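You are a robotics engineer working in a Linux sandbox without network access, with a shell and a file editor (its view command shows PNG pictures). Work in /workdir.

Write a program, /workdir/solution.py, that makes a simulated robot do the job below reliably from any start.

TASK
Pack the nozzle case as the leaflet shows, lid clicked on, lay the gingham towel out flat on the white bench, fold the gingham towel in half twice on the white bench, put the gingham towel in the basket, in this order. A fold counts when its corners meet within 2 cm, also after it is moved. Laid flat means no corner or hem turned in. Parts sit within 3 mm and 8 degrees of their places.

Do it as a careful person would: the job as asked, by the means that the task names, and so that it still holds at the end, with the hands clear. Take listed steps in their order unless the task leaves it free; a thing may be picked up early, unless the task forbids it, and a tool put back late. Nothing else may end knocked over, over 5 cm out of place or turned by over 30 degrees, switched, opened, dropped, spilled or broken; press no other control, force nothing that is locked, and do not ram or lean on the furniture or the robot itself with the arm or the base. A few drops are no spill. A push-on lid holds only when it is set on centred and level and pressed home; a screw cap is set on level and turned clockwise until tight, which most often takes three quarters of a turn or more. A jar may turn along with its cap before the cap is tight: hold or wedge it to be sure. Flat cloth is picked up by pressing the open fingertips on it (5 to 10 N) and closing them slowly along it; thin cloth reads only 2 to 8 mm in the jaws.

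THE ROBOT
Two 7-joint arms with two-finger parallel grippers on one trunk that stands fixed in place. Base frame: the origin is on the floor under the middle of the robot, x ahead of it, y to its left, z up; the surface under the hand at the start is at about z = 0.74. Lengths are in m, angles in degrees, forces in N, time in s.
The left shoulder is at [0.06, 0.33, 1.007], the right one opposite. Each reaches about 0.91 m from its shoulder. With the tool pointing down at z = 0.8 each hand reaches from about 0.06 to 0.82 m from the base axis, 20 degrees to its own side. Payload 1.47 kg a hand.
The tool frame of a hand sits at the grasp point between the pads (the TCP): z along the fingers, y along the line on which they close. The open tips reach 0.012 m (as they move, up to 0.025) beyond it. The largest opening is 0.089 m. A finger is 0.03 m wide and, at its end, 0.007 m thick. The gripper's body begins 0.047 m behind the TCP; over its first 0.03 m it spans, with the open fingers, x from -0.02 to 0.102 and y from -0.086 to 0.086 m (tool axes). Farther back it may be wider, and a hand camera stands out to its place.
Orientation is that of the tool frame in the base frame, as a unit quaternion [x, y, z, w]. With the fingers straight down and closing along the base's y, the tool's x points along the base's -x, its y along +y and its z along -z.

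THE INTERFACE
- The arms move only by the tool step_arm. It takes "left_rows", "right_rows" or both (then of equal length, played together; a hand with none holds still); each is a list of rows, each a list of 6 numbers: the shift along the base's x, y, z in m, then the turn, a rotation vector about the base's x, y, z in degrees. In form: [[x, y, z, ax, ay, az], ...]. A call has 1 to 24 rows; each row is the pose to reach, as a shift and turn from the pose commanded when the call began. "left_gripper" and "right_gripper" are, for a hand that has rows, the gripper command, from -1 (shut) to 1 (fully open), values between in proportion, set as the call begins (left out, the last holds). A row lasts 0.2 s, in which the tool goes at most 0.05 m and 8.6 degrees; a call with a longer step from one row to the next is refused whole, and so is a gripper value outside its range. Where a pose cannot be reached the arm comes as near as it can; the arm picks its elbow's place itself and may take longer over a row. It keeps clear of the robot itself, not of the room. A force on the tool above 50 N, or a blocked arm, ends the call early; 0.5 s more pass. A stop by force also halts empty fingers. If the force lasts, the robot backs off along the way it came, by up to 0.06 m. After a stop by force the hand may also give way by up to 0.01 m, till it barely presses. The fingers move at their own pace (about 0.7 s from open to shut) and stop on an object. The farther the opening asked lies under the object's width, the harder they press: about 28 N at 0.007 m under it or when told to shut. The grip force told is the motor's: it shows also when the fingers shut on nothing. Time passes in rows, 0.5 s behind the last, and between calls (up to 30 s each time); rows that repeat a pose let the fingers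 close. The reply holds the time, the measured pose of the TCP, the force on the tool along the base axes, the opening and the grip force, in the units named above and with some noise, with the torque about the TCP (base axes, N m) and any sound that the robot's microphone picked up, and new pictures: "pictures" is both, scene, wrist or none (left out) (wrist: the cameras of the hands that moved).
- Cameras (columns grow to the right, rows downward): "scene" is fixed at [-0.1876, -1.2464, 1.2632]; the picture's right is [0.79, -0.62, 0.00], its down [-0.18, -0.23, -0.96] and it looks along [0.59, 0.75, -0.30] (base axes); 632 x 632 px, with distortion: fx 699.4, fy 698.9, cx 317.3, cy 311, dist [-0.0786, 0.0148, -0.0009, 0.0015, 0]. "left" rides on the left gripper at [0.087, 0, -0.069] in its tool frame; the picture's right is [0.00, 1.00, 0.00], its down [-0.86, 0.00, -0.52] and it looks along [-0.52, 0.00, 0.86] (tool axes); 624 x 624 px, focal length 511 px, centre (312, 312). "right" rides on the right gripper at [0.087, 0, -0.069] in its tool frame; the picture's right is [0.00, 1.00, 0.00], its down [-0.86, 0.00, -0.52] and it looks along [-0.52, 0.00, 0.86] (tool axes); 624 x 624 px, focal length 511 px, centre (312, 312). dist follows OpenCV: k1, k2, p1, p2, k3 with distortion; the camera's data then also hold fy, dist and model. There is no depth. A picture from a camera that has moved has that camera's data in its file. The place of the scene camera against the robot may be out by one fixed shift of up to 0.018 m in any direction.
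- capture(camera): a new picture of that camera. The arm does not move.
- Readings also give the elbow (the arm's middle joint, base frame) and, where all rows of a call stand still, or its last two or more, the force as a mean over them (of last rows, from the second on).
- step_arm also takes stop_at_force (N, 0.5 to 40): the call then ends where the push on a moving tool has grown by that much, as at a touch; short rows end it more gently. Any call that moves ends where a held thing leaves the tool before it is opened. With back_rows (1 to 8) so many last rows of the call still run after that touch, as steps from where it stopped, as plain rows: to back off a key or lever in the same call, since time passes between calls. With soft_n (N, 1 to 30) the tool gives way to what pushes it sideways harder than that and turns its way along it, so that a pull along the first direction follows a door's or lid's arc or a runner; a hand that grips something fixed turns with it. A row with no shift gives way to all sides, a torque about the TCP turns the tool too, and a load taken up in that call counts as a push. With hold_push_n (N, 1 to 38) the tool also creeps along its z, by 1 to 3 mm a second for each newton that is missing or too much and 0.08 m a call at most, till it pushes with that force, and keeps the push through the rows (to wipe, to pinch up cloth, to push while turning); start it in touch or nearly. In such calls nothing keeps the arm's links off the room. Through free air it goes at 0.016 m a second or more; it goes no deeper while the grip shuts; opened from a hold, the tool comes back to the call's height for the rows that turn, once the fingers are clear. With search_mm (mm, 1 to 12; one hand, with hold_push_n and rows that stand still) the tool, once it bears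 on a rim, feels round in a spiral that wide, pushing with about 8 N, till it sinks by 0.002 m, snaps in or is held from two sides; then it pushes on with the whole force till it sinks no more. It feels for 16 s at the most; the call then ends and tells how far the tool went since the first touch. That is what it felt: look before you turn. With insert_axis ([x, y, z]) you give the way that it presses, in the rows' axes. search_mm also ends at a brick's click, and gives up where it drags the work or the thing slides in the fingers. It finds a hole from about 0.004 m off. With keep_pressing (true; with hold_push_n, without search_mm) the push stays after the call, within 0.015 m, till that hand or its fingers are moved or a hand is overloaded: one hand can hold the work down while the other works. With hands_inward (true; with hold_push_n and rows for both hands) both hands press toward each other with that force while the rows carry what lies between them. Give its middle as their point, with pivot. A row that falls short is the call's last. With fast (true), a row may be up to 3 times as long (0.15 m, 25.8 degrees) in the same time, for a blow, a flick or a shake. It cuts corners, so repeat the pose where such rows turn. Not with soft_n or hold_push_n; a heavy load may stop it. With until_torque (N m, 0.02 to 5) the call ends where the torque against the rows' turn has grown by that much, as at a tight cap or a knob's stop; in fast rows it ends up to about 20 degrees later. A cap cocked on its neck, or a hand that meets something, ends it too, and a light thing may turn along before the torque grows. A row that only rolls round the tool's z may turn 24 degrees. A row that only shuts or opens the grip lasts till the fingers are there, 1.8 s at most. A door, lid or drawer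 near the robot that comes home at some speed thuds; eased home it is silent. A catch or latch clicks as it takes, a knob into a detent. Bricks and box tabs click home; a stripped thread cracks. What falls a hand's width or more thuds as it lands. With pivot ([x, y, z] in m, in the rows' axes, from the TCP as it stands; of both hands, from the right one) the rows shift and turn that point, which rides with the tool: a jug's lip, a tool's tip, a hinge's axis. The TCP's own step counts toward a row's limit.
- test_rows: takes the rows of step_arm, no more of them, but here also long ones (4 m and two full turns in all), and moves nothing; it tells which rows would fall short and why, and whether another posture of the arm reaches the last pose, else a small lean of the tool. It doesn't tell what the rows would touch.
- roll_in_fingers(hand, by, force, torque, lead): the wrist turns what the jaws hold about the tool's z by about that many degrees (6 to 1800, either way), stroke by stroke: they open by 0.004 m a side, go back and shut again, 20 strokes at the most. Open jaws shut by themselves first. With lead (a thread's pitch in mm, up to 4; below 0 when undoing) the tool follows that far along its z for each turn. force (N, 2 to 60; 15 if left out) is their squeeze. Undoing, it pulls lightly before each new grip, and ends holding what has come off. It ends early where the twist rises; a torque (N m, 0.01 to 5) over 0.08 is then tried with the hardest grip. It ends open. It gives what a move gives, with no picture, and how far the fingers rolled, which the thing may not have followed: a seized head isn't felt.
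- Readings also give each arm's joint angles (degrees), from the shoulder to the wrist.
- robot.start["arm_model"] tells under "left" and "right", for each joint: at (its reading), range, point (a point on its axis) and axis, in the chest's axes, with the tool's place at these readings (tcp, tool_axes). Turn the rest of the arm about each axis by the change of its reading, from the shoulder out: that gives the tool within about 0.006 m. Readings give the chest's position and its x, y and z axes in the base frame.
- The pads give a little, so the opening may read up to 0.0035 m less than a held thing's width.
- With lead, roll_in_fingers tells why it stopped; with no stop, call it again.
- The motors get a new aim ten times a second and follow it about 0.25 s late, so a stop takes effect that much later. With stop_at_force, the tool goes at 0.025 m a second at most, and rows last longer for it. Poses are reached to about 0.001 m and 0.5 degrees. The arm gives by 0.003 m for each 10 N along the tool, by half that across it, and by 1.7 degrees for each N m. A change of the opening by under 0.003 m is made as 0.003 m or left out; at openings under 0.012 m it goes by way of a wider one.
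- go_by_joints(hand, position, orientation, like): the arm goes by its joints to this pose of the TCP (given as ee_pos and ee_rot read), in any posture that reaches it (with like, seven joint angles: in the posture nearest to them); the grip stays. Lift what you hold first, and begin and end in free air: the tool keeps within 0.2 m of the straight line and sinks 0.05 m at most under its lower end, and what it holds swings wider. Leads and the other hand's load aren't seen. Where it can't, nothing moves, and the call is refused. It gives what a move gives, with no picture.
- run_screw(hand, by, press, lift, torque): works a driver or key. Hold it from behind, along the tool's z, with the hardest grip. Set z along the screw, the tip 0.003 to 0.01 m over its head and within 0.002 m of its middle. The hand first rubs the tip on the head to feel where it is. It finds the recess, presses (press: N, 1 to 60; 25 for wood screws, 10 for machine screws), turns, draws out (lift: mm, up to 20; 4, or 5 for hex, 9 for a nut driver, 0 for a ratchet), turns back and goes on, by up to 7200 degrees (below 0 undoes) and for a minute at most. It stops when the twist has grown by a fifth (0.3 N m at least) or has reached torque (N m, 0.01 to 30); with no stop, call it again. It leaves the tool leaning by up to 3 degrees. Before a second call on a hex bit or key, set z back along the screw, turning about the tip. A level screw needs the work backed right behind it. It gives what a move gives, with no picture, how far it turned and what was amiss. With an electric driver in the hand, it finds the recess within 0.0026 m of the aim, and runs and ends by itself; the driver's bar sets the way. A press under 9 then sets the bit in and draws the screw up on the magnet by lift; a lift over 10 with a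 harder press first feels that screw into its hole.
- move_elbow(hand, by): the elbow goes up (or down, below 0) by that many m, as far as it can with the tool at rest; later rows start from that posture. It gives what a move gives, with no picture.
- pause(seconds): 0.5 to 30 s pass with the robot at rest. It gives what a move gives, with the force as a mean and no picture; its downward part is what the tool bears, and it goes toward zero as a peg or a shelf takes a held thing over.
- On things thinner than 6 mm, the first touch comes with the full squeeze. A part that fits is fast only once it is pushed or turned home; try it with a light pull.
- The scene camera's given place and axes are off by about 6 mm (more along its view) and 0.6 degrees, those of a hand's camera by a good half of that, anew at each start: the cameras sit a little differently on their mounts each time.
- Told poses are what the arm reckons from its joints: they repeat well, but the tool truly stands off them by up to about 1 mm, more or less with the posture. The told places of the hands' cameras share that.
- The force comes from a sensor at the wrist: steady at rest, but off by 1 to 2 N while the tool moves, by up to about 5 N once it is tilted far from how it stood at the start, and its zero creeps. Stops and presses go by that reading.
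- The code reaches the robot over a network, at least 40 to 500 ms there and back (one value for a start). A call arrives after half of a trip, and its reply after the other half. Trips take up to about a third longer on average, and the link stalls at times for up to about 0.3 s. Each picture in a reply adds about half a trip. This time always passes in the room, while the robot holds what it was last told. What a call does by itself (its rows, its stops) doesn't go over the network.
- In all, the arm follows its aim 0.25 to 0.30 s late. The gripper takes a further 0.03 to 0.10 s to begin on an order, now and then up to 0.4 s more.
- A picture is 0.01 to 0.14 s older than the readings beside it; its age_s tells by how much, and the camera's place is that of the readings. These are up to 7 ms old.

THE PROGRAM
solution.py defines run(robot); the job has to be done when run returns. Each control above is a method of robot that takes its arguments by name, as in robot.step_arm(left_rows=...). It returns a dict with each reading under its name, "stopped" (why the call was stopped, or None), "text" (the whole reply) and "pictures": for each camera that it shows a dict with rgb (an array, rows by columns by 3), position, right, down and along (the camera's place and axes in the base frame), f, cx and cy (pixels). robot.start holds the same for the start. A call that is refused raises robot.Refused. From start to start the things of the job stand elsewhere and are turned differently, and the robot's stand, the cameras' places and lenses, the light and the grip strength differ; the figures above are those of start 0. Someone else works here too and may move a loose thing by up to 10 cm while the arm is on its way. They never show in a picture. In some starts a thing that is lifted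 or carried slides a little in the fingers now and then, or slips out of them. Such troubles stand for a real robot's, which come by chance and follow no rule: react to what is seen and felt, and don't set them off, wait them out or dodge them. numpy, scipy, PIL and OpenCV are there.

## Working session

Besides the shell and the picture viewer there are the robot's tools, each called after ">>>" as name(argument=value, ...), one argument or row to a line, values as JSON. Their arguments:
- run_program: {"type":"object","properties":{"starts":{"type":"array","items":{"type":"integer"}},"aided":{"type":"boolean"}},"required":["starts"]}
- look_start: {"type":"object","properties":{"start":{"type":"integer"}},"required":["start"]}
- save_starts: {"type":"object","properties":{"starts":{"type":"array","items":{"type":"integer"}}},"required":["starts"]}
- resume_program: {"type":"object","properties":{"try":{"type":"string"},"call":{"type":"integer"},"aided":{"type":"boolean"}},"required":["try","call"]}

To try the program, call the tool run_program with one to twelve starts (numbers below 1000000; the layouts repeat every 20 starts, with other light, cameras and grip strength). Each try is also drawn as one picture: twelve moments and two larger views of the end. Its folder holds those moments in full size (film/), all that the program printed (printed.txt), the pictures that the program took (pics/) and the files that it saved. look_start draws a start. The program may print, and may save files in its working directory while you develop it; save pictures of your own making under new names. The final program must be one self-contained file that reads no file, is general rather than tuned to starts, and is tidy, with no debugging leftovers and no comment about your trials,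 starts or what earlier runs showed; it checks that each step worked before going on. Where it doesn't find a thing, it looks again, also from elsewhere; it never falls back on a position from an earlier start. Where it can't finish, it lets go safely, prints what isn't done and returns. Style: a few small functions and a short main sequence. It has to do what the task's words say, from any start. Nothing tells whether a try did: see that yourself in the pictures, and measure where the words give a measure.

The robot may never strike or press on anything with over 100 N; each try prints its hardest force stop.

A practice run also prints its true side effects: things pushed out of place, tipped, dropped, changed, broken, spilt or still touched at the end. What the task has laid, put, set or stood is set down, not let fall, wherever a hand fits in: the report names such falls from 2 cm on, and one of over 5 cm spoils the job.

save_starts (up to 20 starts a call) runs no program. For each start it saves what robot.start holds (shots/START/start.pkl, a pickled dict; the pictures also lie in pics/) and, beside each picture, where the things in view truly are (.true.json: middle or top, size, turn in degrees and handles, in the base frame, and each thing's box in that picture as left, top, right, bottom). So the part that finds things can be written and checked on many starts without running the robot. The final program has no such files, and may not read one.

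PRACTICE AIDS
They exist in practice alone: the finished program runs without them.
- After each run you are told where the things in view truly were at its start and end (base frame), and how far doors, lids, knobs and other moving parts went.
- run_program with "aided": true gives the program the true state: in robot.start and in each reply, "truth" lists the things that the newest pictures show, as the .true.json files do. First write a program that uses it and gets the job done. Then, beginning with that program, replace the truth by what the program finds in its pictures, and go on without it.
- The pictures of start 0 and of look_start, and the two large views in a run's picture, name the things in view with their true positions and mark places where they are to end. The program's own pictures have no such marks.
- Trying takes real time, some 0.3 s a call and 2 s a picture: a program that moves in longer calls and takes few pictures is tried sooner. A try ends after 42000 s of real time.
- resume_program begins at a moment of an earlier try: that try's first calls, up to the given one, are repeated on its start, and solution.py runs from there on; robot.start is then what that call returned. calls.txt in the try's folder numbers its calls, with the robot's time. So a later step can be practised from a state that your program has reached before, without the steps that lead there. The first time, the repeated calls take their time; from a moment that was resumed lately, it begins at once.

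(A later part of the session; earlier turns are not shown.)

```bash
cd /workdir; cat src/d_see.py; cat devhook.py; cat build.py
```

```text
# ---------------------------------------------------------------- seeing the bench, the towel and the basket

TOWEL = np.array([0.473, 0.312])
BASKET, RIM = np.array([0.231, 0.306]), 0.785
Bench = namedtuple("Bench", "front middle half")


def disc(mm):
    return cv2.getStructuringElement(cv2.MORPH_ELLIPSE, (2 * mm + 1, 2 * mm + 1))


class Plan:
    """A view redrawn from straight above, one pixel a millimetre, with x down the rows."""

    def __init__(self, view, centre=None, half=(300, 330), z=BENCH + 0.002):
        self.origin = (view.position[:2] + [0.04, 0] if centre is None else centre) - np.array(half) / 1000
        points = at_height(self.origin + np.mgrid[:2 * half[0] + 1, :2 * half[1] + 1].transpose(1, 2, 0) / 1000, z)
        white = np.median(view.rgb[view.grey > np.percentile(view.grey, 85)], 0)
        rgb = cv2.remap(view.rgb / white, np.float32(view.project(points)), None, cv2.INTER_LINEAR, borderValue=(0.7,) * 3)
        red, green, blue = np.log(cv2.GaussianBlur(rgb, (0, 0), 1) + 0.06).transpose(2, 0, 1)
        self.grey, self.brown = (red + green + blue) / 3, green - blue
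        self.pink = np.minimum(red - green, (red + 2 * blue) / 3 - green + 0.03)

    def towel(self):
        red = cv2.dilate(cv2.erode(np.uint8(self.pink > 0.26), disc(1)), disc(22))
        return cv2.morphologyEx(red * (self.pink > 0.075), cv2.MORPH_CLOSE, disc(14))

    def outline(self, mask):
        """The outline of the largest patch of a mask, in the base frame; None if there is none to speak of."""
        outlines = cv2.findContours(np.uint8(mask), cv2.RETR_EXTERNAL, cv2.CHAIN_APPROX_NONE)[0]
        outlines = [outline for outline in outlines if cv2.contourArea(outline) > 0.01 * mask.size]
        return self.origin + max(outlines, key=cv2.contourArea)[:, 0, ::-1] / 1000 if outlines else None


def free_bench(view):
    """The bench's front edge, and the middle and half the width of the free space around the towel, or None."""
    plan = Plan(view)
    towel = plan.towel()
    if plan.outline(towel) is None:
        return None
    middle = int(np.nonzero(towel)[1].mean())
    profile = np.median(np.exp(plan.grey[:, max(middle - 120, 0):middle + 120]), 1)
    front = np.argmax(profile[6:350] - profile[:344]) + 3
    grey = cv2.GaussianBlur(plan.grey, (0, 0), 1)
    edges = (np.abs(2 * grey - np.roll(grey, 4, 1) - np.roll(grey, -4, 1)) > 0.12) > cv2.dilate(towel, disc(25))
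    taken = np.r_[0, np.flatnonzero(edges[front + 40:front + 340].sum(0) > 8), len(grey.T)]
    right, left = plan.origin[1] + np.array([taken[taken <= middle].max(), taken[taken > middle].min()]) / 1000
    return Bench(plan.origin[0] + front / 1000, (left + right) / 2, (left - right) / 2)


def find_basket(view):
    """The middle of the basket and the heading of its length; None unless all of it is seen."""
    plan = Plan(view, z=RIM)
    outline = plan.outline(cv2.morphologyEx(np.uint8(plan.brown > 0.2), cv2.MORPH_OPEN, disc(2)))
    if outline is not None:
        centre, size, angle = cv2.minAreaRect(np.float32(outline))
        if np.all(np.abs(np.sort(size) - BASKET) < 0.015):
            return np.r_[centre, wrap(angle + 90 * (size[0] < size[1]), period=180)]


Shape = namedtuple("Shape", "outline corners sides blunt area")


def towel_shape(view, z=BENCH + 0.002):
    """The towel's corners (near left, near right, far right, far left), the sides after them and how blunt they are."""
    plan = Plan(view, z=z)
    outline = plan.outline(plan.towel())
    if outline is None:
        return None
    outwards = wrap(cv2.minAreaRect(np.float32(outline))[2], period=90) + np.array([135, 225, 315, 45])
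    corners = outline[np.argmax(outline @ unit(outwards).T, 0)]
    blunt = []
    for corner, outward in zip(corners, outwards):
        around = outline[np.linalg.norm(outline - corner, axis=1) < 0.06] - corner
        blunt.append((around @ unit(outward + np.array([-45, 45])).T).max(0).sum() / np.sqrt(2))
    sides = np.linalg.norm(np.roll(corners, -1, 0) - corners, axis=1)
    return Shape(outline, corners, sides, np.array(blunt), cv2.contourArea(np.float32(outline)) / TOWEL.prod())


def middle_line(shape):
    """The near and far ends of the line half way between the towel's left and right sides."""
    near, far = shape.corners[:2].mean(0), shape.corners[2:].mean(0)
    axes, length = unit(heading(far - near) + np.array([0, 90])), np.linalg.norm(far - near)
    local = (shape.outline - near) @ axes.T
    local = local[np.abs(local[:, 0] / length - 0.5) < 0.4]
    line = np.mean([np.polyfit(*local[local[:, 1] * side > 0].T, 1) for side in (-1, 1)], 0)
    return [near + np.array([along, np.polyval(line, along)]) @ axes for along in (0, length)]


def corner_shift(close, corner, outward):
    """How far a corner of the towel lies off its expected place in a close view; None if it is not there."""
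    plan = Plan(close, corner, (60, 60))
    outline = plan.outline(plan.towel())
    if outline is not None:
        out = (outline - corner) @ unit(outward) - np.maximum(np.linalg.norm(outline - corner, axis=1) - 0.03, 0) / 2
        shift = outline[out > out.max() - 0.0015].mean(0) - corner
        return shift if np.linalg.norm(shift) < 0.025 else None


def weave_shift(close, far, spot):
    """How far the checks at a spot of a far view lie off it in a close view; None unless the two agree."""
    fit = cv2.matchTemplate(Plan(close, spot, (41, 41)).pink, Plan(far, spot, (30, 30)).pink, cv2.TM_CCOEFF_NORMED)
    return (np.array(np.unravel_index(fit.argmax(), fit.shape)) - 11) / 1000 if fit.max() > 0.7 else None


import pickle, os, time, builtins
np.set_printoptions(precision=4, suppress=True, linewidth=200)
START=int(os.getcwd().split('start')[-1].split('_')[0]) if 'start' in os.getcwd() else -1
T0=time.time(); _log=open('log.txt','a'); _n=[0]; TRUTH={}
def log(*a):
    _log.write(' '.join(str(x) for x in a)+'\n'); _log.flush()
def short(x):
    if isinstance(x,(Arms,View)): return ''
    if hasattr(x,'_fields') and hasattr(x,'name'): return x.name
    if isinstance(x,(tuple,list)): return '('+' '.join(short(y) for y in x)+')'
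    if isinstance(x,dict): return '{'+' '.join(k[0]+':'+short(y) for k,y in x.items())+'}'
    if isinstance(x,np.ndarray) and x.size>16: return 'arr'
    if isinstance(x,float): return '%.4f'%x
    if callable(x): return ''
    return str(x).replace('\n','')
def trace(*names):
    for name in names:
        def wrapf(f,name=name):
            def g(*a,**k):
                try: r=f(*a,**k)
                except Exception as e: log('  !',name,short(a),'RAISED',repr(e)[:200]); raise
                log('  >',name,short(a)[:150],'=',short(r)[:300]); return r
            return g
        globals()[name]=wrapf(globals()[name])
_look=Arms.look
def save(self,cam,p,tag):
    _n[0]+=1; name=f'{_n[0]:03d}_{cam}_{tag}'; q=dict(p); rgb=q.pop('rgb'); cv2.imwrite(name+'.png',rgb[...,::-1])
    q['last']={k:x for k,x in self.last.items() if k not in('pictures','truth','text','arm_model')}; q['mount']=self.mount.get(cam); return name,q
def look(self,hand):
    import sys
    v=_look(self,hand); fr=sys._getframe(1)
    name,q=save(self,hand,self.last['pictures'][hand],fr.f_code.co_name.replace('<','').replace('>','')); q['truth']=self.last.get('truth'); pickle.dump(q,open(name+'.pkl','wb'))
    log('LOOK',name,'t=',self.last['time_s'],'real=%.0f'%(time.time()-T0),'mountq %.2f'%self.mount[hand][1]); logtruth(q['truth'])
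    return v
Arms.look=look
def scene(self,tag):
    r=self.robot.capture(camera='scene'); name,q=save(self,'scene',r['pictures']['scene'],tag); q['truth']=r.get('truth'); pickle.dump(q,open(name+'.pkl','wb')); log('SCENE',name); logtruth(q['truth'])
def logtruth(T):
    for t in T or []:
        if t['name']=='gingham towel':
            s=str(t['own_corners'])+' top %s open %s'%(t['top_z'],t['lies_open'])
            if TRUTH.get('towel')!=s: TRUTH['towel']=s; log('     TRUE towel',s)
        elif 'nozzle' in t['name'] and 'leaflet' not in t['name']:
            key=(t['name'],)+tuple(np.round(np.array(t['centre'])/0.004).astype(int))
            if key not in TRUTH: TRUTH[key]=1; log('     TRUE',t['name'],t['centre'],t['yaw'],'tilt',t['tilt'],t['foot_top_z'])
_play=Arms.play
def play(self,rows,width=None,**o):
    try: return _play(self,rows,width,**o)
    finally:
        l=self.last
        if 'pictures' not in o: log('   ',l['time_s'],*[f"{h[0]}{np.round(self.at(h),4).tolist()[:3]}y{self.at(h)[3]:.0f} F{l[h+'_contact_force']} o{l[h+'_opening']*1000:.1f} e{np.round(l[h+'_elbow'],2).tolist()}" for h in rows],'' if width is None else 'w%.3f'%width,o or '',('STOP '+l['stopped'][:110]) if l['stopped'] else '',*[x for x in l['text'].split('\n') if x.startswith('heard') or 'leant' in x])
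Arms.play=play
import sys,glob
# usage: build.py [dev_main.py]  -> solution.py
src=''.join(open(f).read() for f in sorted(glob.glob('/workdir/src/[a-y]_*.py')))
if len(sys.argv)>1:
    src+=(open('/workdir/src/z_main.py').read() if glob.glob('/workdir/src/z_main.py') else '')+'\n'+open('/workdir/devhook.py').read()+'\n'+open(sys.argv[1]).read()
else: src+=open('/workdir/src/z_main.py').read()
open('/workdir/solution.py','w').write(src); compile(src,'solution.py','exec'); print(len(src.split('\n')),'lines')
```

```bash
cd /workdir; cat src/c_case.py; cat t_fake.py; ls runs | tail -30
```

```text
# ---------------------------------------------------------------- seeing the case, its lid and the nozzles

TRAY, PLATE, CARRY = 0.744, 0.756, 0.85
Box = namedtuple("Box", "name size height tints contrast")
CASE = Box("nozzle case", np.array([0.057, 0.158]), 0.006, (0.33, 0.26), 0.45)
LID = Box("lid", np.array([0.056, 0.157]), 0.051, (0.06, 0.1, 0.14), 0.13)
Nozzle = namedtuple("Nozzle", "name height tip grip width row")
LARGE = Nozzle("large nozzle", 0.0325, 0.0063, 0.034, 0.0212, 0.0115)
SMALL = Nozzle("small nozzle", 0.0302, 0.0026, 0.032, 0.015, -0.014)
PEGS = [(kind, along) for kind in (LARGE, SMALL) for along in np.arange(1.5, -2, -1) * 0.0372]


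def tealness(view):
    red, green, blue = cv2.GaussianBlur(view.rgb, (0, 0), 0.8).transpose(2, 0, 1) + 12
    teal = np.log((green + blue) / (2 * red))
    return teal - np.percentile(teal[view.grey > np.median(view.grey)], 30)


def box_sides(view, teal, box, places, full, foot=TRAY):
    """How clearly each side of a box shows (0 to 1), for each of its places (x, y, heading)."""
    normal = np.array([[1, 0], [-1, 0], [0, 1], [0, -1]])[:, None]
    rim = (normal + np.abs(normal[..., ::-1]) * np.linspace(-0.85, 0.85, 10)[:, None]) * box.size / 2
    axes = np.stack([unit(places[:, 2]), unit(places[:, 2] + 90)], 1)[:, None]
    rim, normal = places[:, None, None, :2] + rim @ axes, normal @ axes
    z = foot + box.height * (((view.position[:2] - rim) * normal).sum(-1) < 0)
    seen, drop = view.sees(at_height(rim, z), 4), 0
    for d in (0.0005, 0.0015, 0.004):
        inner, outer = (view.sample(teal, at_height(rim + s * d * normal, z)) for s in (-1, 1))
        drop += np.clip((inner - outer) / full, -1, 1) / 3
    return (drop * seen).sum(-1) / np.maximum(seen.sum(-1), 5)


def fit_box(view, box, guess, span=0.012, full=None):
    """The place of a box near a guess, or None unless a long side and an end show clearly."""
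    teal, full = tealness(view), full or box.contrast
    place, _ = search(lambda p: box_sides(view, teal, box, p, full).sum(1), guess, np.array([span, span, 6]), steps=9)
    sides = box_sides(view, teal, box, place[None], full)[0]
    return place if min(sides[:2].max(), sides[2:].max()) > 0.45 else None


def find_box(view, box):
    """The place of the case (strong teal) or of the lid (pale teal); None if it is not seen."""
    teal = cv2.GaussianBlur(tealness(view), (0, 0), 1.5)
    if box is LID:
        teal *= 1 - cv2.dilate(cv2.erode(np.uint8(teal > 0.33), np.ones((7, 7))), np.ones((15, 15)))
    for tint in box.tints:
        _, blobs, stats, _ = cv2.connectedComponentsWithStats(np.uint8(teal > tint))
        for blob in np.flatnonzero(stats[1:, cv2.CC_STAT_AREA] > 600) + 1:
            spots = view.on_plane(np.argwhere(blobs == blob)[:, ::-1], TRAY + box.height / 2)
            centre, size, angle = cv2.minAreaRect(np.float32(spots))
            if np.all(np.abs(np.log(np.sort(size) / box.size)) < 0.35 + 5 * box.height):
                place = fit_box(view, box, np.r_[centre, wrap(angle + 90 * (size[0] > size[1]), period=180)])
                if place is not None:
                    return place


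def tip_score(view, kind, feet):
    """How much the picture looks like an upright nozzle on each foot: a dark hole in a crisp, lone ring."""
    light = np.log(view.grey + 10)
    detail = np.minimum(np.abs(light - cv2.GaussianBlur(light, (0, 0), 2)) / 0.12, 1)
    around = at_height(unit(np.arange(0, 360, 22.5)), 0.0)

    def ring(image, radius):
        return view.sample(image, feet[:, None] + around * radius + [0, 0, kind.height])
    wall = np.maximum(ring(light, kind.tip), ring(light, kind.tip + 0.002))
    dark = np.sort(np.clip((wall - ring(light, 0.4 * kind.tip).mean(1, keepdims=True)) / 0.35, -1, 1))[:, :6]
    crisp = ring(detail, kind.tip) + 0.5 * ring(detail, 0.7 * kind.tip) - ring(detail, kind.tip + 0.003)
    return dark.mean(1) + crisp.mean(1) - 0.3 * ring(light, kind.tip + 0.003).std(1)


def fit_nozzle(view, kind, guess, span, foot=TRAY):
    return search(lambda xy: tip_score(view, kind, at_height(xy, foot)), guess, span, int(span / 0.0005) | 5, 2)


def loose_nozzle(view, kind, case, not_at):
    """The clearest nozzle of a kind that stands beside the case, or None."""
    spots = view.on_plane(np.mgrid[24:600:2, 24:600:2].reshape(2, -1).T, TRAY + kind.height)
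    local = (spots - case[:2]) @ unit(case[2] + np.array([0, 90])).T
    free = np.any(np.abs(local) > CASE.size / 2 + 0.01, 1)
    for spot in not_at:
        free &= np.linalg.norm(spots - spot, axis=1) > 0.008
    scores = tip_score(view, kind, at_height(spots[free], TRAY))
    return spots[free][np.argmax(scores)] if scores.max() > 1.3 else None


def peg_at(case, kind, along):
    return case[:2] + kind.row * unit(case[2]) + along * unit(case[2] + 90)


def empty_pegs(view, case):
    return [(kind, along) for kind, along in PEGS
            if fit_nozzle(view, kind, peg_at(case, kind, along), 0.002, PLATE)[1] < 1.55]


# ---------------------------------------------------------------- packing the case

def look_around(arms, near, height, finder, what, hand="right"):
    """Looks down at a point, then from around it, till the finder sees what it is after."""
    for shift in [(0, 0), (-0.08, 0.1), (-0.08, -0.1), (0.08, -0.1), (0.08, 0.1)]:
        try:
            arms.move({hand: overhead(hand, np.add(near[:2], shift), BENCH + height)})
        except Setback:
            continue
        view = arms.look(hand)
        found = finder(view)
        if found is not None:
            return found, view
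    raise Setback(f"cannot see the {what}")


def survey_case(arms, near):
    """Finds the case again and looks at it from straight above."""
    for _ in range(3):
        aim = near[:2] - [0.06, 0]
        near, view = look_around(arms, aim, 0.33, lambda v: find_box(v, CASE), CASE.name)
        if np.linalg.norm(view.position[:2] - near[:2]) < 0.09:
            break
    return near, view


def pick_nozzle(arms, kind, spot, yaw):
    """Takes the nozzle seen at a spot; returns where it stood, or None if it is not there."""
    for _ in range(3):
        arms.move({"right": pose(spot, 0.835, yaw)}, width=kind.width + 0.013)
        spot, score = fit_nozzle(arms.look("right"), kind, spot, 0.012)
        if score < 1.5:
            return None
        if np.linalg.norm(spot - arms.at("right")[:2]) < 0.004:
            break
    arms.move({"right": pose(spot, 0.808, yaw)})
    if not arms.move({"right": pose(spot, TRAY + kind.grip, yaw)}, step=0.005, stop_at_force=5):
        arms.hold(RIGHT, width=0)
    taken = abs(arms.opening("right") - kind.width) < 0.003
    if not taken:
        arms.hold(RIGHT, width=kind.width + 0.013)
    arms.move({"right": pose(spot, CARRY, yaw)})
    return spot if taken else None


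def held_foot(arms, view, kind):
    """Where the held nozzle's foot is, from the TCP; the cone reads thinner as it slides down."""
    if arms.opening("right") < kind.width - 0.008:
        raise Setback(f"the {kind.name} slipped out")
    here, slides = arms.at("right"), np.linspace(-0.014, 0.014, 57)
    feet = at_height(slides[:, None] * unit(here[3]), 2.4 * (arms.opening("right") - kind.width) - kind.grip)
    tips, around = here[:3] + feet[:, None] + [0, 0, kind.height], at_height(unit(np.arange(0, 360, 11.25)), 0.0)
    inner, ring, outer = (view.sample(np.log(view.grey + 10), tips + around * (kind.tip + r)) for r in (-6e-4, 0, 6e-4))
    best = np.argmax(np.minimum(np.abs(inner - ring) + np.abs(outer - ring), 0.5).mean(1))
    return feet[best] * ([1, 1, 1] if abs(slides[best]) > 0.0035 else [0, 0, 1])


def set_nozzle(arms, xy, z, foot):
    """Lowers the held nozzle till it touches; tells how far above z its foot stopped."""
    yaw = arms.at("right")[3]
    arms.move({"right": pose(xy - foot[:2], z + 0.025 - foot[2], yaw)})
    arms.move({"right": pose(xy - foot[:2], z - 0.007 - foot[2], yaw)}, step=0.005, stop_at_force=3)
    return arms.at("right")[2] + foot[2] - z


def let_go(arms, hands, by=0.008, height=0.06):
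    arms.hold(hands, width=max(arms.opening(hand) for hand in hands) + by)
    arms.rise(hands, height)


def seat_nozzle(arms, kind, along, case, origin):
    """Carries the held nozzle to its peg; one that does not go on is put back where it stood."""
    for _ in range(4):
        arms.move({"right": pose(peg_at(case, kind, along), CARRY, case[2] + 180)})
        view = arms.look("right")
        foot, seen = held_foot(arms, view, kind), fit_box(view, CASE, case)
        case = survey_case(arms, case)[0] if seen is None else seen
        if seen is not None and np.linalg.norm(peg_at(case, kind, along) - arms.at("right")[:2]) < 0.005:
            if set_nozzle(arms, peg_at(case, kind, along), PLATE, foot) < 0.011:
                return let_go(arms, RIGHT)
            arms.rise(RIGHT, 0.03)
    arms.move({"right": pose(origin, CARRY, case[2] + 180)})
    set_nozzle(arms, origin, TRAY, held_foot(arms, arms.look("right"), kind))
    let_go(arms, RIGHT)


def pack_nozzles(arms):
    """Fills the pegs in the leaflet's order, large nozzles first; returns the place of the case."""
    case, _ = look_around(arms, (0.5, -0.33), 0.5, lambda v: find_box(v, CASE), CASE.name)
    not_at = []
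    for _ in range(16):
        arms.move({"right": overhead("right", case[:2] - [0.06, 0], BENCH + 0.33)}, width=WIDE)
        case, view = survey_case(arms, case)
        empty = empty_pegs(view, case)
        if not empty:
            return case
        kind, along = empty[0]
        spot = loose_nozzle(view, kind, case, not_at)
        if spot is None:
            spot, _ = look_around(arms, case[:2] - 0.12 * unit(case[2]), 0.28,
                                  lambda v: loose_nozzle(v, kind, case, not_at), kind.name)
        origin = pick_nozzle(arms, kind, spot, case[2] + 180)
        if origin is None:
            not_at = not_at[-3:] + [spot]
        else:
            not_at = []
            seat_nozzle(arms, kind, along, case, origin)
    raise Setback("the nozzles do not all sit on their pegs")


def pick_lid(arms, lid, foot):
    """Takes the lid across its width, a little off its middle so that the camera sees its end."""
    yaw = wrap(lid[2] + 90, 150, 180)
    grip = lid[:2] - 0.005 * unit(yaw)
    arms.move({"right": [pose(grip, 0.85, yaw), pose(grip, foot + 0.08, yaw)]}, width=0.076)
    if not arms.move({"right": pose(grip, foot + 0.046, yaw)}, step=0.005, stop_at_force=5):
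        arms.hold(RIGHT, width=0)
    taken = abs(arms.opening("right") - LID.size[0]) < 0.005
    if not taken:
        arms.hold(RIGHT, width=0.076)
    arms.move({"right": pose(grip, 0.86, yaw)})
    return taken


def align_lid(arms, case):
    """The pose that brings the held lid straight over the case."""
    for _ in range(3):
        yaw = wrap(case[2] + 90, 150, 180)
        arms.move({"right": pose(case[:2] - 0.035 * unit(yaw), 0.86, yaw)})
        view, here = arms.look("right"), arms.at("right")
        if arms.opening("right") < LID.size[0] - 0.01:
            raise Setback("the lid slipped out")
        seen = fit_box(view, CASE, case, full=0.12)
        if seen is not None:
            slides = np.linspace(-0.007, 0.025, 129)
            places = at_height(here[:2] + slides[:, None] * unit(here[3]), here[3] - 90)
            end = box_sides(view, tealness(view), LID, places, 0.25, here[2] - 0.047)[:, 3]
            yaw = wrap(seen[2] + 90, yaw, 180)
            return pose(seen[:2] - (slides[np.argmax(end)] + 0.0015) * unit(yaw), 0.86, yaw), seen
        arms.move({"right": pose(here[:2], 0.95, yaw)})
        case = survey_case(arms, case)[0]
    raise Setback("lost sight of the case")


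def press_lid(arms, case):
    """Presses the middle of the lid with shut fingertips; tells whether it is home."""
    yaw = arms.at("right")[3]
    arms.move({"right": pose(case[:2], 0.85, yaw)})
    arms.move({"right": pose(case[:2], 0.84, yaw)}, width=0, rest=3)
    arms.move({"right": pose(case[:2], 0.815, yaw)}, step=0.005, stop_at_force=4)
    arms.hold(RIGHT, rows=10, hold_push_n=36)
    arms.hold(RIGHT, rows=5, hold_push_n=6)
    top = arms.at("right")[2] - 0.0245
    arms.move({"right": pose(case[:2], 0.87, yaw)})
    return top < TRAY + CASE.height + LID.height + 0.002


def close_lid(arms, case):
    lid, foot = look_around(arms, case[:2] + 0.04 * unit(case[2]), 0.33, lambda v: find_box(v, LID), LID.name)[0], TRAY
    for _ in range(5):
        arms.move({"right": pose(lid[:2], 0.88, wrap(lid[2] + 90, 150, 180))}, width=WIDE)
        seen = fit_box(arms.look("right"), LID, lid) if foot == TRAY else lid
        if seen is None or not pick_lid(arms, seen, foot):
            lid = look_around(arms, lid, 0.33, lambda v: find_box(v, LID), LID.name)[0]
            continue
        over, case = align_lid(arms, case)
        arms.move({"right": [over, over - [0, 0, 0.045, 0, 0, 0]]}, step=0.025)
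        arms.move({"right": over - [0, 0, 0.075, 0, 0, 0]}, step=0.003, stop_at_force=4)
        arms.hold(RIGHT, rows=4, hold_push_n=12)
        arms.hold(RIGHT, rows=2, hold_push_n=3)
        let_go(arms, RIGHT, by=0.015)
        if press_lid(arms, case):
            return
        lid, foot = case, PLATE
    raise Setback("the lid does not click on")


# offline: kinematic stand-in for the robot, to catch plain errors and refused rows
import sys,os,pickle,numpy as np
os.makedirs('/tmp/fk_start0',exist_ok=True); os.chdir('/tmp/fk_start0')
exec(open('/workdir/solution.py').read())
LAY=pickle.load(open('/workdir/layouts.pkl','rb'))
class Fake:
    def __init__(s):
        s.start=dict(pickle.load(open('/workdir/shots/0/start.pkl','rb'))); s.start['pictures']={}; s.last=dict(s.start); s.notes=[]
    def step_arm(s,**k):
        l=dict(s.last); l['stopped']=None; l['text']=''
        for h in BOTH:
            if h+'_rows' in k:
                R=np.array(k[h+'_rows']); d=np.diff(np.vstack([np.zeros(6),R]),axis=0)
                assert np.linalg.norm(d[:,:3],axis=1).max()<=0.05 and np.linalg.norm(d[:,3:],axis=1).max()<=8.6,(h,np.abs(d).max(0))
                l[h+'_ee_pos']=(np.array(l[h+'_ee_pos'])+R[-1,:3]).tolist(); r=Rotation.from_rotvec(R[-1,3:],degrees=True)*Rotation.from_quat(l[h+'_ee_rot']); l[h+'_ee_rot']=r.as_quat().tolist()
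                if h+'_gripper' in k: l[h+'_opening']=max((k[h+'_gripper']+1)*WIDE/2,0.005)
                if k.get('hold_push_n') in (6,10) and k.get(h+'_gripper')==-1: s.notes.append(h[0]+'%.0f/%.0f/%.0f'%tuple(A.at(h)[3:]))
        l['time_s']+=0.2*len(R)+0.7; s.last=l; return l
    def capture(s,**k): return None
scene=lambda *a:None; corner_shift=weave_shift=lambda *a:np.zeros(2); Arms.view=lambda s,h:None; Arms.look=lambda s,h:None
def rect(x,y,dx,dy):
    c=np.array([[x,y+dy/2],[x,y-dy/2],[x+dx,y-dy/2],[x+dx,y+dy/2]])
    return Shape(np.vstack([np.linspace(c[k-1],c[k],50) for k in range(4)]),c,np.array([dy,dx,dy,dx]),np.zeros(4),dx*dy/TOWEL.prod())
for n in range(20):
    r=Fake(); A=Arms(r); l=LAY[n]; b=Bench(l['front']-0.005,(l['tray']+l['basket'])/2,abs(l['tray']-l['basket'])/2); f,m,h=b
    overview(A,b); o=A.at('left'); spread(A,b,rect(f+.15,m,.1,.28),NEAR,True); overview(A,b); spread(A,b,rect(f+.04,m,.3,.47),NEAR,False); overview(A,b); s=rect(f+.03,m,.312,.473)
    iron(A,b,s,FAR); iron(A,b,s,NEAR); overview(A,b); k=1 if m<0.6*(f+.34-0.5) else -1; fold(A,b,None,s,1,k); y=np.clip(.03+.04*k,m-.07,m+.07); overview(A,b)
    fold(A,b,None,rect(np.clip(.36,f+.06,f+.08)-.015,y,.23,.312),2,-k); overview(A,b); y=np.clip(.03-.04*k,m-.07,m+.07)
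    to_basket(A,None,rect(np.clip(.36,f+.06,f+.08)-.015,y,.15,.23),-k,np.r_[f+.18,m+.39,0]); put_down(A,b)
    print(n,'%.2f %.2f %.3f'%b,'ov%.0f/%.0f'%tuple(o[4:]),k,*r.notes,round(A.last['time_s']))
015_start510
015_start511
015_start512
015_start513
015_start514
015_start515
016_start600
016_start602
016_start604
016_start605
016_start606
016_start607
016_start610
016_start612
016_start613
016_start614
016_start617
016_start618
017_start700
017_start702
017_start704
017_start705
017_start706
017_start707
017_start710
017_start712
017_start713
017_start714
017_start716
017_start718
```

```bash
cd /workdir; cat sumfold.py; python sumfold.py 017; cat sumcloth.py; nproc; free -g
```

```text
import sys,re,ast,glob,numpy as np
# per stage: corner mismatch for fold order B
def fmt(v): return '('+' '.join('%d'%round(x) for x in v)+')'
for d in sorted(glob.glob(f'runs/{sys.argv[1]}_*')):
    L=open(d+'/log.txt').read().split('\n'); C=None; out=[]; tag=None; on=False
    def show(tag):
        if C is None: return
        if '1' in tag: out.append(f'\n    {tag} c0-c1{fmt(C[0]-C[1])} c3-c2{fmt(C[3]-C[2])} z{top:.0f}')
        else: out.append(f'\n    {tag} '+''.join(fmt(c) for c in C-np.r_[C.mean(0)[:2],740])+f' max{max(np.linalg.norm((p-q)[:2]) for p in C for q in C):.0f} z{top:.0f}')
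    for i,l in enumerate(L):
        m=re.search(r'TRUE towel (\[\[.*\]\]) top (\S+)',l)
        if m: C,top=np.array(ast.literal_eval(m[1]))*1000,(float(m[2])-.74)*1000
        if tag and 'TRUE' not in l: show(tag); tag=None
        if l.startswith('SCENE'):
            t=l.split('_')[-1]
            if 'pinched' in t: on=True
            if on and not t.startswith('pinched1') and not t.startswith('pinched2'): tag=t
        elif l.startswith('STATE') and on: show(l.split()[1]); out.append(' '.join(l.split()[2:]).replace(', ',' '))
        elif 'w0.000' in l and 'hold_push' in l and '> ' not in l: last='s'+'/'.join(re.findall(r' o(\d\S+)',l))
        elif l.startswith(('VAR','SETBACK','MISS')) and on: out.append(l[:50])
        if l.startswith('SCENE') and 'pinched' in l: out.append(last)
    if on: print(d[5:],*out)
017_start700 s2.4/2.4 
    hang1 c0-c1(-5 5 -3) c3-c2(-25 2 0) z262 
    laid1 c0-c1(-5 5 -1) c3-c2(-5 3 -6) z22 
    fold1 c0-c1(-5 5 -1) c3-c2(-6 3 -6) z15 [320 235 316 227] [1 2 4 7] 0.506 VAR side 1 s4.3/4.8 
    hang2 (-8 -2 16)(-9 -2 25)(10 5 23)(8 -2 19) max20 z178 
    laid2 (6 -3 3)(-12 1 1)(3 4 17)(2 -1 13) max18 z26 
    fold2 (5 -3 3)(-12 1 1)(4 4 16)(3 -1 12) max17 z23 [234 160 234 152] [5 3 5 5] 0.254 s6.0 
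    pinched3 (6 -4 1)(-5 -1 1)(-3 5 23)(1 -1 6) max13 z30 
    hang3 (4 -3 272)(-18 -22 141)(8 16 296)(6 10 287) max45 z316 
    hang3 (-19 6 6)(79 -50 9)(-36 29 7)(-24 15 9) max140 z81 
    basket (-19 6 6)(79 -50 9)(-35 30 11)(-24 15 7) max139 z81 
017_start702 s2.9/2.3 
    hang1 c0-c1(-12 -6 0) c3-c2(-33 -5 4) z261 
    laid1 c0-c1(-8 -5 -2) c3-c2(-4 -6 -1) z21 
    fold1 c0-c1(-8 -5 -2) c3-c2(-4 -6 -1) z16 [319 233 311 236] [3 3 9 5] 0.514 VAR side 1 s3.9/4.4 
    hang2 (47 -24 4)(32 47 25)(-5 49 27)(-73 -71 1) max158 z181 
    laid2 (83 -62 3)(3 60 1)(-10 62 5)(-76 -61 1) max159 z31 
    fold2 (84 -61 3)(3 60 1)(-11 62 5)(-76 -61 1) max160 z30 [236 140 268 155] [0 11 21 11] 0.313 s3.9 
    pinched3 (100 -54 3)(-28 56 3)(-12 48 14)(-59 -49 1) max169 z31 
    hang3 (46 -100 1)(-4 76 278)(-6 102 277)(-36 -79 1) max209 z302 
    hang3 (120 -82 4)(-95 56 6)(-65 83 6)(39 -57 1) max255 z65 
    basket (127 -88 4)(-112 70 6)(-60 80 6)(46 -63 1) max287 z65 
017_start704 s2.9/2.9 
    hang1 c0-c1(-17 -4 -2) c3-c2(-22 -9 3) z259 
    laid1 c0-c1(-5 -6 -3) c3-c2(-18 -18 -7) z20 
    fold1 c0-c1(-5 -6 -3) c3-c2(-18 -18 -7) z15 [317 231 318 235] [3 3 5 4] 0.513 VAR side 1 s12.0/8.4 
    hang2 (62 -127 3)(27 78 26)(-29 70 22)(-59 -20 1) max217 z171 
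    laid2 (86 -94 4)(-22 70 6)(-16 58 1)(-48 -35 1) max196 z34 
    fold2 (84 -94 4)(-20 70 5)(-17 58 1)(-47 -35 1) max194 z33 [228 149 272 144] [6 26 26 15] 0.342 s9.1 
    pinched3 (91 -102 4)(-30 74 7)(-19 64 8)(-42 -36 1) max214 z32 
    hang3 (92 -138 3)(-2 138 267)(-34 103 108)(-56 -104 1) max292 z312 
    hang3 (132 -136 2)(-123 137 6)(7 101 6)(-16 -102 1) max374 z74 
    basket (131 -137 2)(-123 141 7)(10 100 11)(-17 -103 1) max377 z73 
017_start705 s2.9/2.9 
    hang1 c0-c1(-1 -7 -3) c3-c2(-29 -9 1) z260 
    laid1 c0-c1(-6 -12 -4) c3-c2(-2 -7 -1) z21 
    fold1 c0-c1(-7 -12 -4) c3-c2(-2 -7 -1) z14 [320 228 320 234] [2 2 7 6] 0.515 VAR side -1 SETBACK stopped in row 9 (left hand): the arm was  
    setback (-4 -164 1)(3 -152 5)(1 161 2)(-1 154 1) max325 z14
017_start707 s2.7/2.4 
    hang1 c0-c1(14 -2 -4) c3-c2(35 -1 2) z259 
    laid1 c0-c1(9 -2 0) c3-c2(2 0 13) z22 
    fold1 c0-c1(9 -2 0) c3-c2(3 1 13) z14 [314 237 318 235] [2 4 3 4] 0.510 VAR side 1 s6.8/4.0 
    hang2 (-15 11 31)(-8 -24 1)(4 3 21)(20 9 31) max43 z183 
    laid2 (-26 12 1)(27 -22 1)(1 4 1)(-2 8 14) max63 z39 
    fold2 (-26 12 1)(27 -22 1)(1 4 2)(-2 8 15) max63 z19 [232 154 237 163] [7 2 11 22] 0.277 s10.4 
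    pinched3 (-28 4 12)(30 -18 1)(2 6 11)(-4 8 18) max62 z30 
    hang3 (3 -1 119)(5 -6 85)(-10 6 269)(3 0 290) max19 z315 
    hang3 (66 -9 6)(95 -39 6)(-73 27 6)(-87 22 28) max192 z76 
    basket (64 -13 6)(94 -43 6)(-74 25 6)(-84 31 23) max192 z73 
017_start710 s2.3/2.3 
    hang1 c0-c1(-18 -8 -4) c3-c2(-29 -10 2) z262 
    laid1 c0-c1(-6 -10 -9) c3-c2(-32 -36 0) z21 
    fold1 c0-c1(-6 -10 -9) c3-c2(-32 -35 0) z14 [317 229 319 235] [3 1 7 5] 0.512 VAR side -1 s4.4/4.0 
    hang2 (-12 1 24)(-10 -4 37)(24 -5 22)(-2 8 29) max37 z180 
    laid2 (4 4 1)(-16 -4 1)(7 0 8)(6 2 2) max23 z27 
    fold2 (4 4 1)(-16 -4 1)(6 0 8)(6 2 2) max22 z22 [242 153 235 161] [3 4 4 3] 0.259 s11.1 
    pinched3 (1 0 3)(-9 -10 2)(5 6 20)(2 4 8) max21 z28 
    hang3 (12 -107 1)(-48 93 137)(12 106 266)(24 -91 1) max213 z311 
    hang3 (51 -123 2)(-16 103 14)(-98 126 6)(64 -106 1) max290 z66 
    basket (51 -123 2)(-15 103 14)(-100 126 6)(64 -106 1) max291 z66 
017_start712 s2.3/2.3 
    hang1 c0-c1(-7 -5 -4) c3-c2(-30 -7 3) z263 
    laid1 c0-c1(-3 -8 -2) c3-c2(-3 -5 -1) z21 
    fold1 c0-c1(-3 -8 -2) c3-c2(-4 -5 -1) z15 [317 232 315 234] [3 2 5 5] 0.510 VAR side -1 s4.8/4.8 
    hang2 (-6 0 17)(-11 0 21)(18 -5 25)(-2 4 18) max29 z178 
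    laid2 (3 2 1)(-11 0 1)(4 -3 5)(5 2 2) max16 z27 SETBACK stopped in row 3 (left hand): the arm was  
    setback (2 2 1)(-12 0 1)(4 -3 5)(5 2 2) max17 z19
017_start714 s2.4/2.4 
    hang1 c0-c1(-21 -5 -15) c3-c2(-43 -4 0) z259 
    laid1 c0-c1(-1 -14 1) c3-c2(-3 -8 0) z21 
    fold1 c0-c1(-1 -14 1) c3-c2(-3 -8 0) z15 [319 229 316 236] [3 1 8 6] 0.514 VAR side -1 s11.5/6.7 
    hang2 (-108 42 4)(20 -80 33)(40 -82 15)(48 120 1) max201 z171 
    laid2 (-85 38 1)(-12 -76 18)(19 -84 15)(79 122 1) max218 z61 
    fold2 (-84 38 1)(-12 -75 19)(18 -84 14)(78 122 1) max217 z55 [236 147 218 211] [23 5 5 14] 0.310 s4.0 
    pinched3 (-73 30 1)(-13 -66 14)(1 -85 18)(86 122 1) max224 z49 
    hang3 (-86 -105 4)(22 116 281)(-2 114 289)(66 -125 1) max249 z314 
    hang3 (0 -97 4)(-68 108 7)(-82 102 6)(152 -113 1) max318 z61 
    basket (-1 -92 5)(-66 116 15)(-84 83 6)(151 -108 1) max312 z62 
017_start718 s2.7/2.3 
    hang1 c0-c1(16 1 -4) c3-c2(27 0 -3) z262 
    laid1 c0-c1(12 -2 0) c3-c2(5 0 7) z21 
    fold1 c0-c1(12 -2 0) c3-c2(5 0 7) z13 [313 240 316 238] [2 5 2 4] 0.510 VAR side -1 s6.1/5.3 
    hang2 (11 -8 22)(12 4 18)(-2 4 12)(-22 0 20) max34 z176 
    laid2 (2 -6 3)(7 4 4)(5 4 1)(-13 -2 1) max21 z26 
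    fold2 (2 -6 3)(7 4 4)(5 4 1)(-13 -2 1) max21 z25 [230 159 236 161] [8 2 6 9] 0.266 s4.8 
    pinched3 (1 1 12)(4 4 20)(8 11 8)(-13 -15 1) max33 z34 
    hang3 (-4 -4 293)(1 -10 301)(11 -10 282)(-7 24 108) max39 z319 
    hang3 (-43 -9 25)(-38 -14 33)(-25 -15 12)(107 38 6) max157 z67 
    basket (-48 -8 6)(-40 -14 6)(-28 -16 6)(116 38 6) max171 z65 
import sys,re,ast,glob,numpy as np
for d in sorted(glob.glob(f'runs/{sys.argv[1]}_start*')):
    out=[]; C=None; last=None; prev=None; L=open(d+'/log.txt').read().split('\n')
    for i,l in enumerate(L):
        m=re.search(r'TRUE towel (\[\[.*\]\]) top (\S+) open (\S+)',l)
        if m: prev,C,top,op=C,np.array(ast.literal_eval(m[1]))*1000,(float(m[2])-.74)*1000,m[3]
        def after():
            m=re.search(r'TRUE towel (\[\[.*\]\])',' '.join(x for x in L[i+1:i+14] if 'TRUE towel' in x)[:200].split(' top')[0]); return np.array(ast.literal_eval(m[1]))*1000 if m else C
        if l.startswith('STATE'):
            tag=l.split()[1]; last=C
            if tag.startswith(('spread','wiped')): out.append('\n   '+l[6:].replace(', ',' ')+f' T{[int(np.linalg.norm(C[k]-C[k-1])) for k in (3,2,1,0)]} z{top:.0f}'.replace(', ',' '))
            elif tag.startswith('fold1'): out.append('\n   '+l[6:].replace(', ',' ')+f" T{(C[0]-C[3]).round().astype(int).tolist()}{(C[1]-C[2]).round().astype(int).tolist()} z{top:.0f}")
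            elif tag.startswith('fold2'): out.append('\n   '+l[6:].replace(', ',' ')+f" T{(C-C.mean(0))[:,:2].round().astype(int).tolist()} max{max(np.linalg.norm(p-q) for p in C for q in C):.0f} z{top:.0f}".replace(', ',' '))
        elif l.startswith('GAP'): out.append('g'+l[4:])
        elif 'w0.000' in l and '> ' not in l and ('hold_push' in l or ' r[' not in l): out.append('s'+'/'.join(re.findall(r' o(\d\S+)',l)))
        elif '> shift_seen' in l:
            v=[float(x) for x in re.findall(r'-?\d+\.\d*',l.split('=')[1])]
            if v[-1]<0.8: out.append('(%.0f,%.0f|%.2f)'%(v[0]*1000,v[1]*1000,v[2]))
        elif l.startswith('SCENE') and 'pinched' in l:
            D=(after()-last)[:,0 if 'pinched1' in l else 1]; out.append('d'+str(D.round().astype(int).tolist()).replace(', ',' '))
        elif 'STOP' in l and 'changed by' not in l: out.append('STOP:'+l.split('STOP')[1][18:70])
        elif l.startswith('SETBACK'): out.append(l[:60])
    if C is not None: out.append(f'END max{max(np.linalg.norm(p-q) for p in C for q in C):.0f} z{top:.0f}')
    print(d[-3:],*out)
2
               total        used        free      shared  buff/cache   available
Mem:               3           0           3           0           0           3
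Swap:              0           0           0
```

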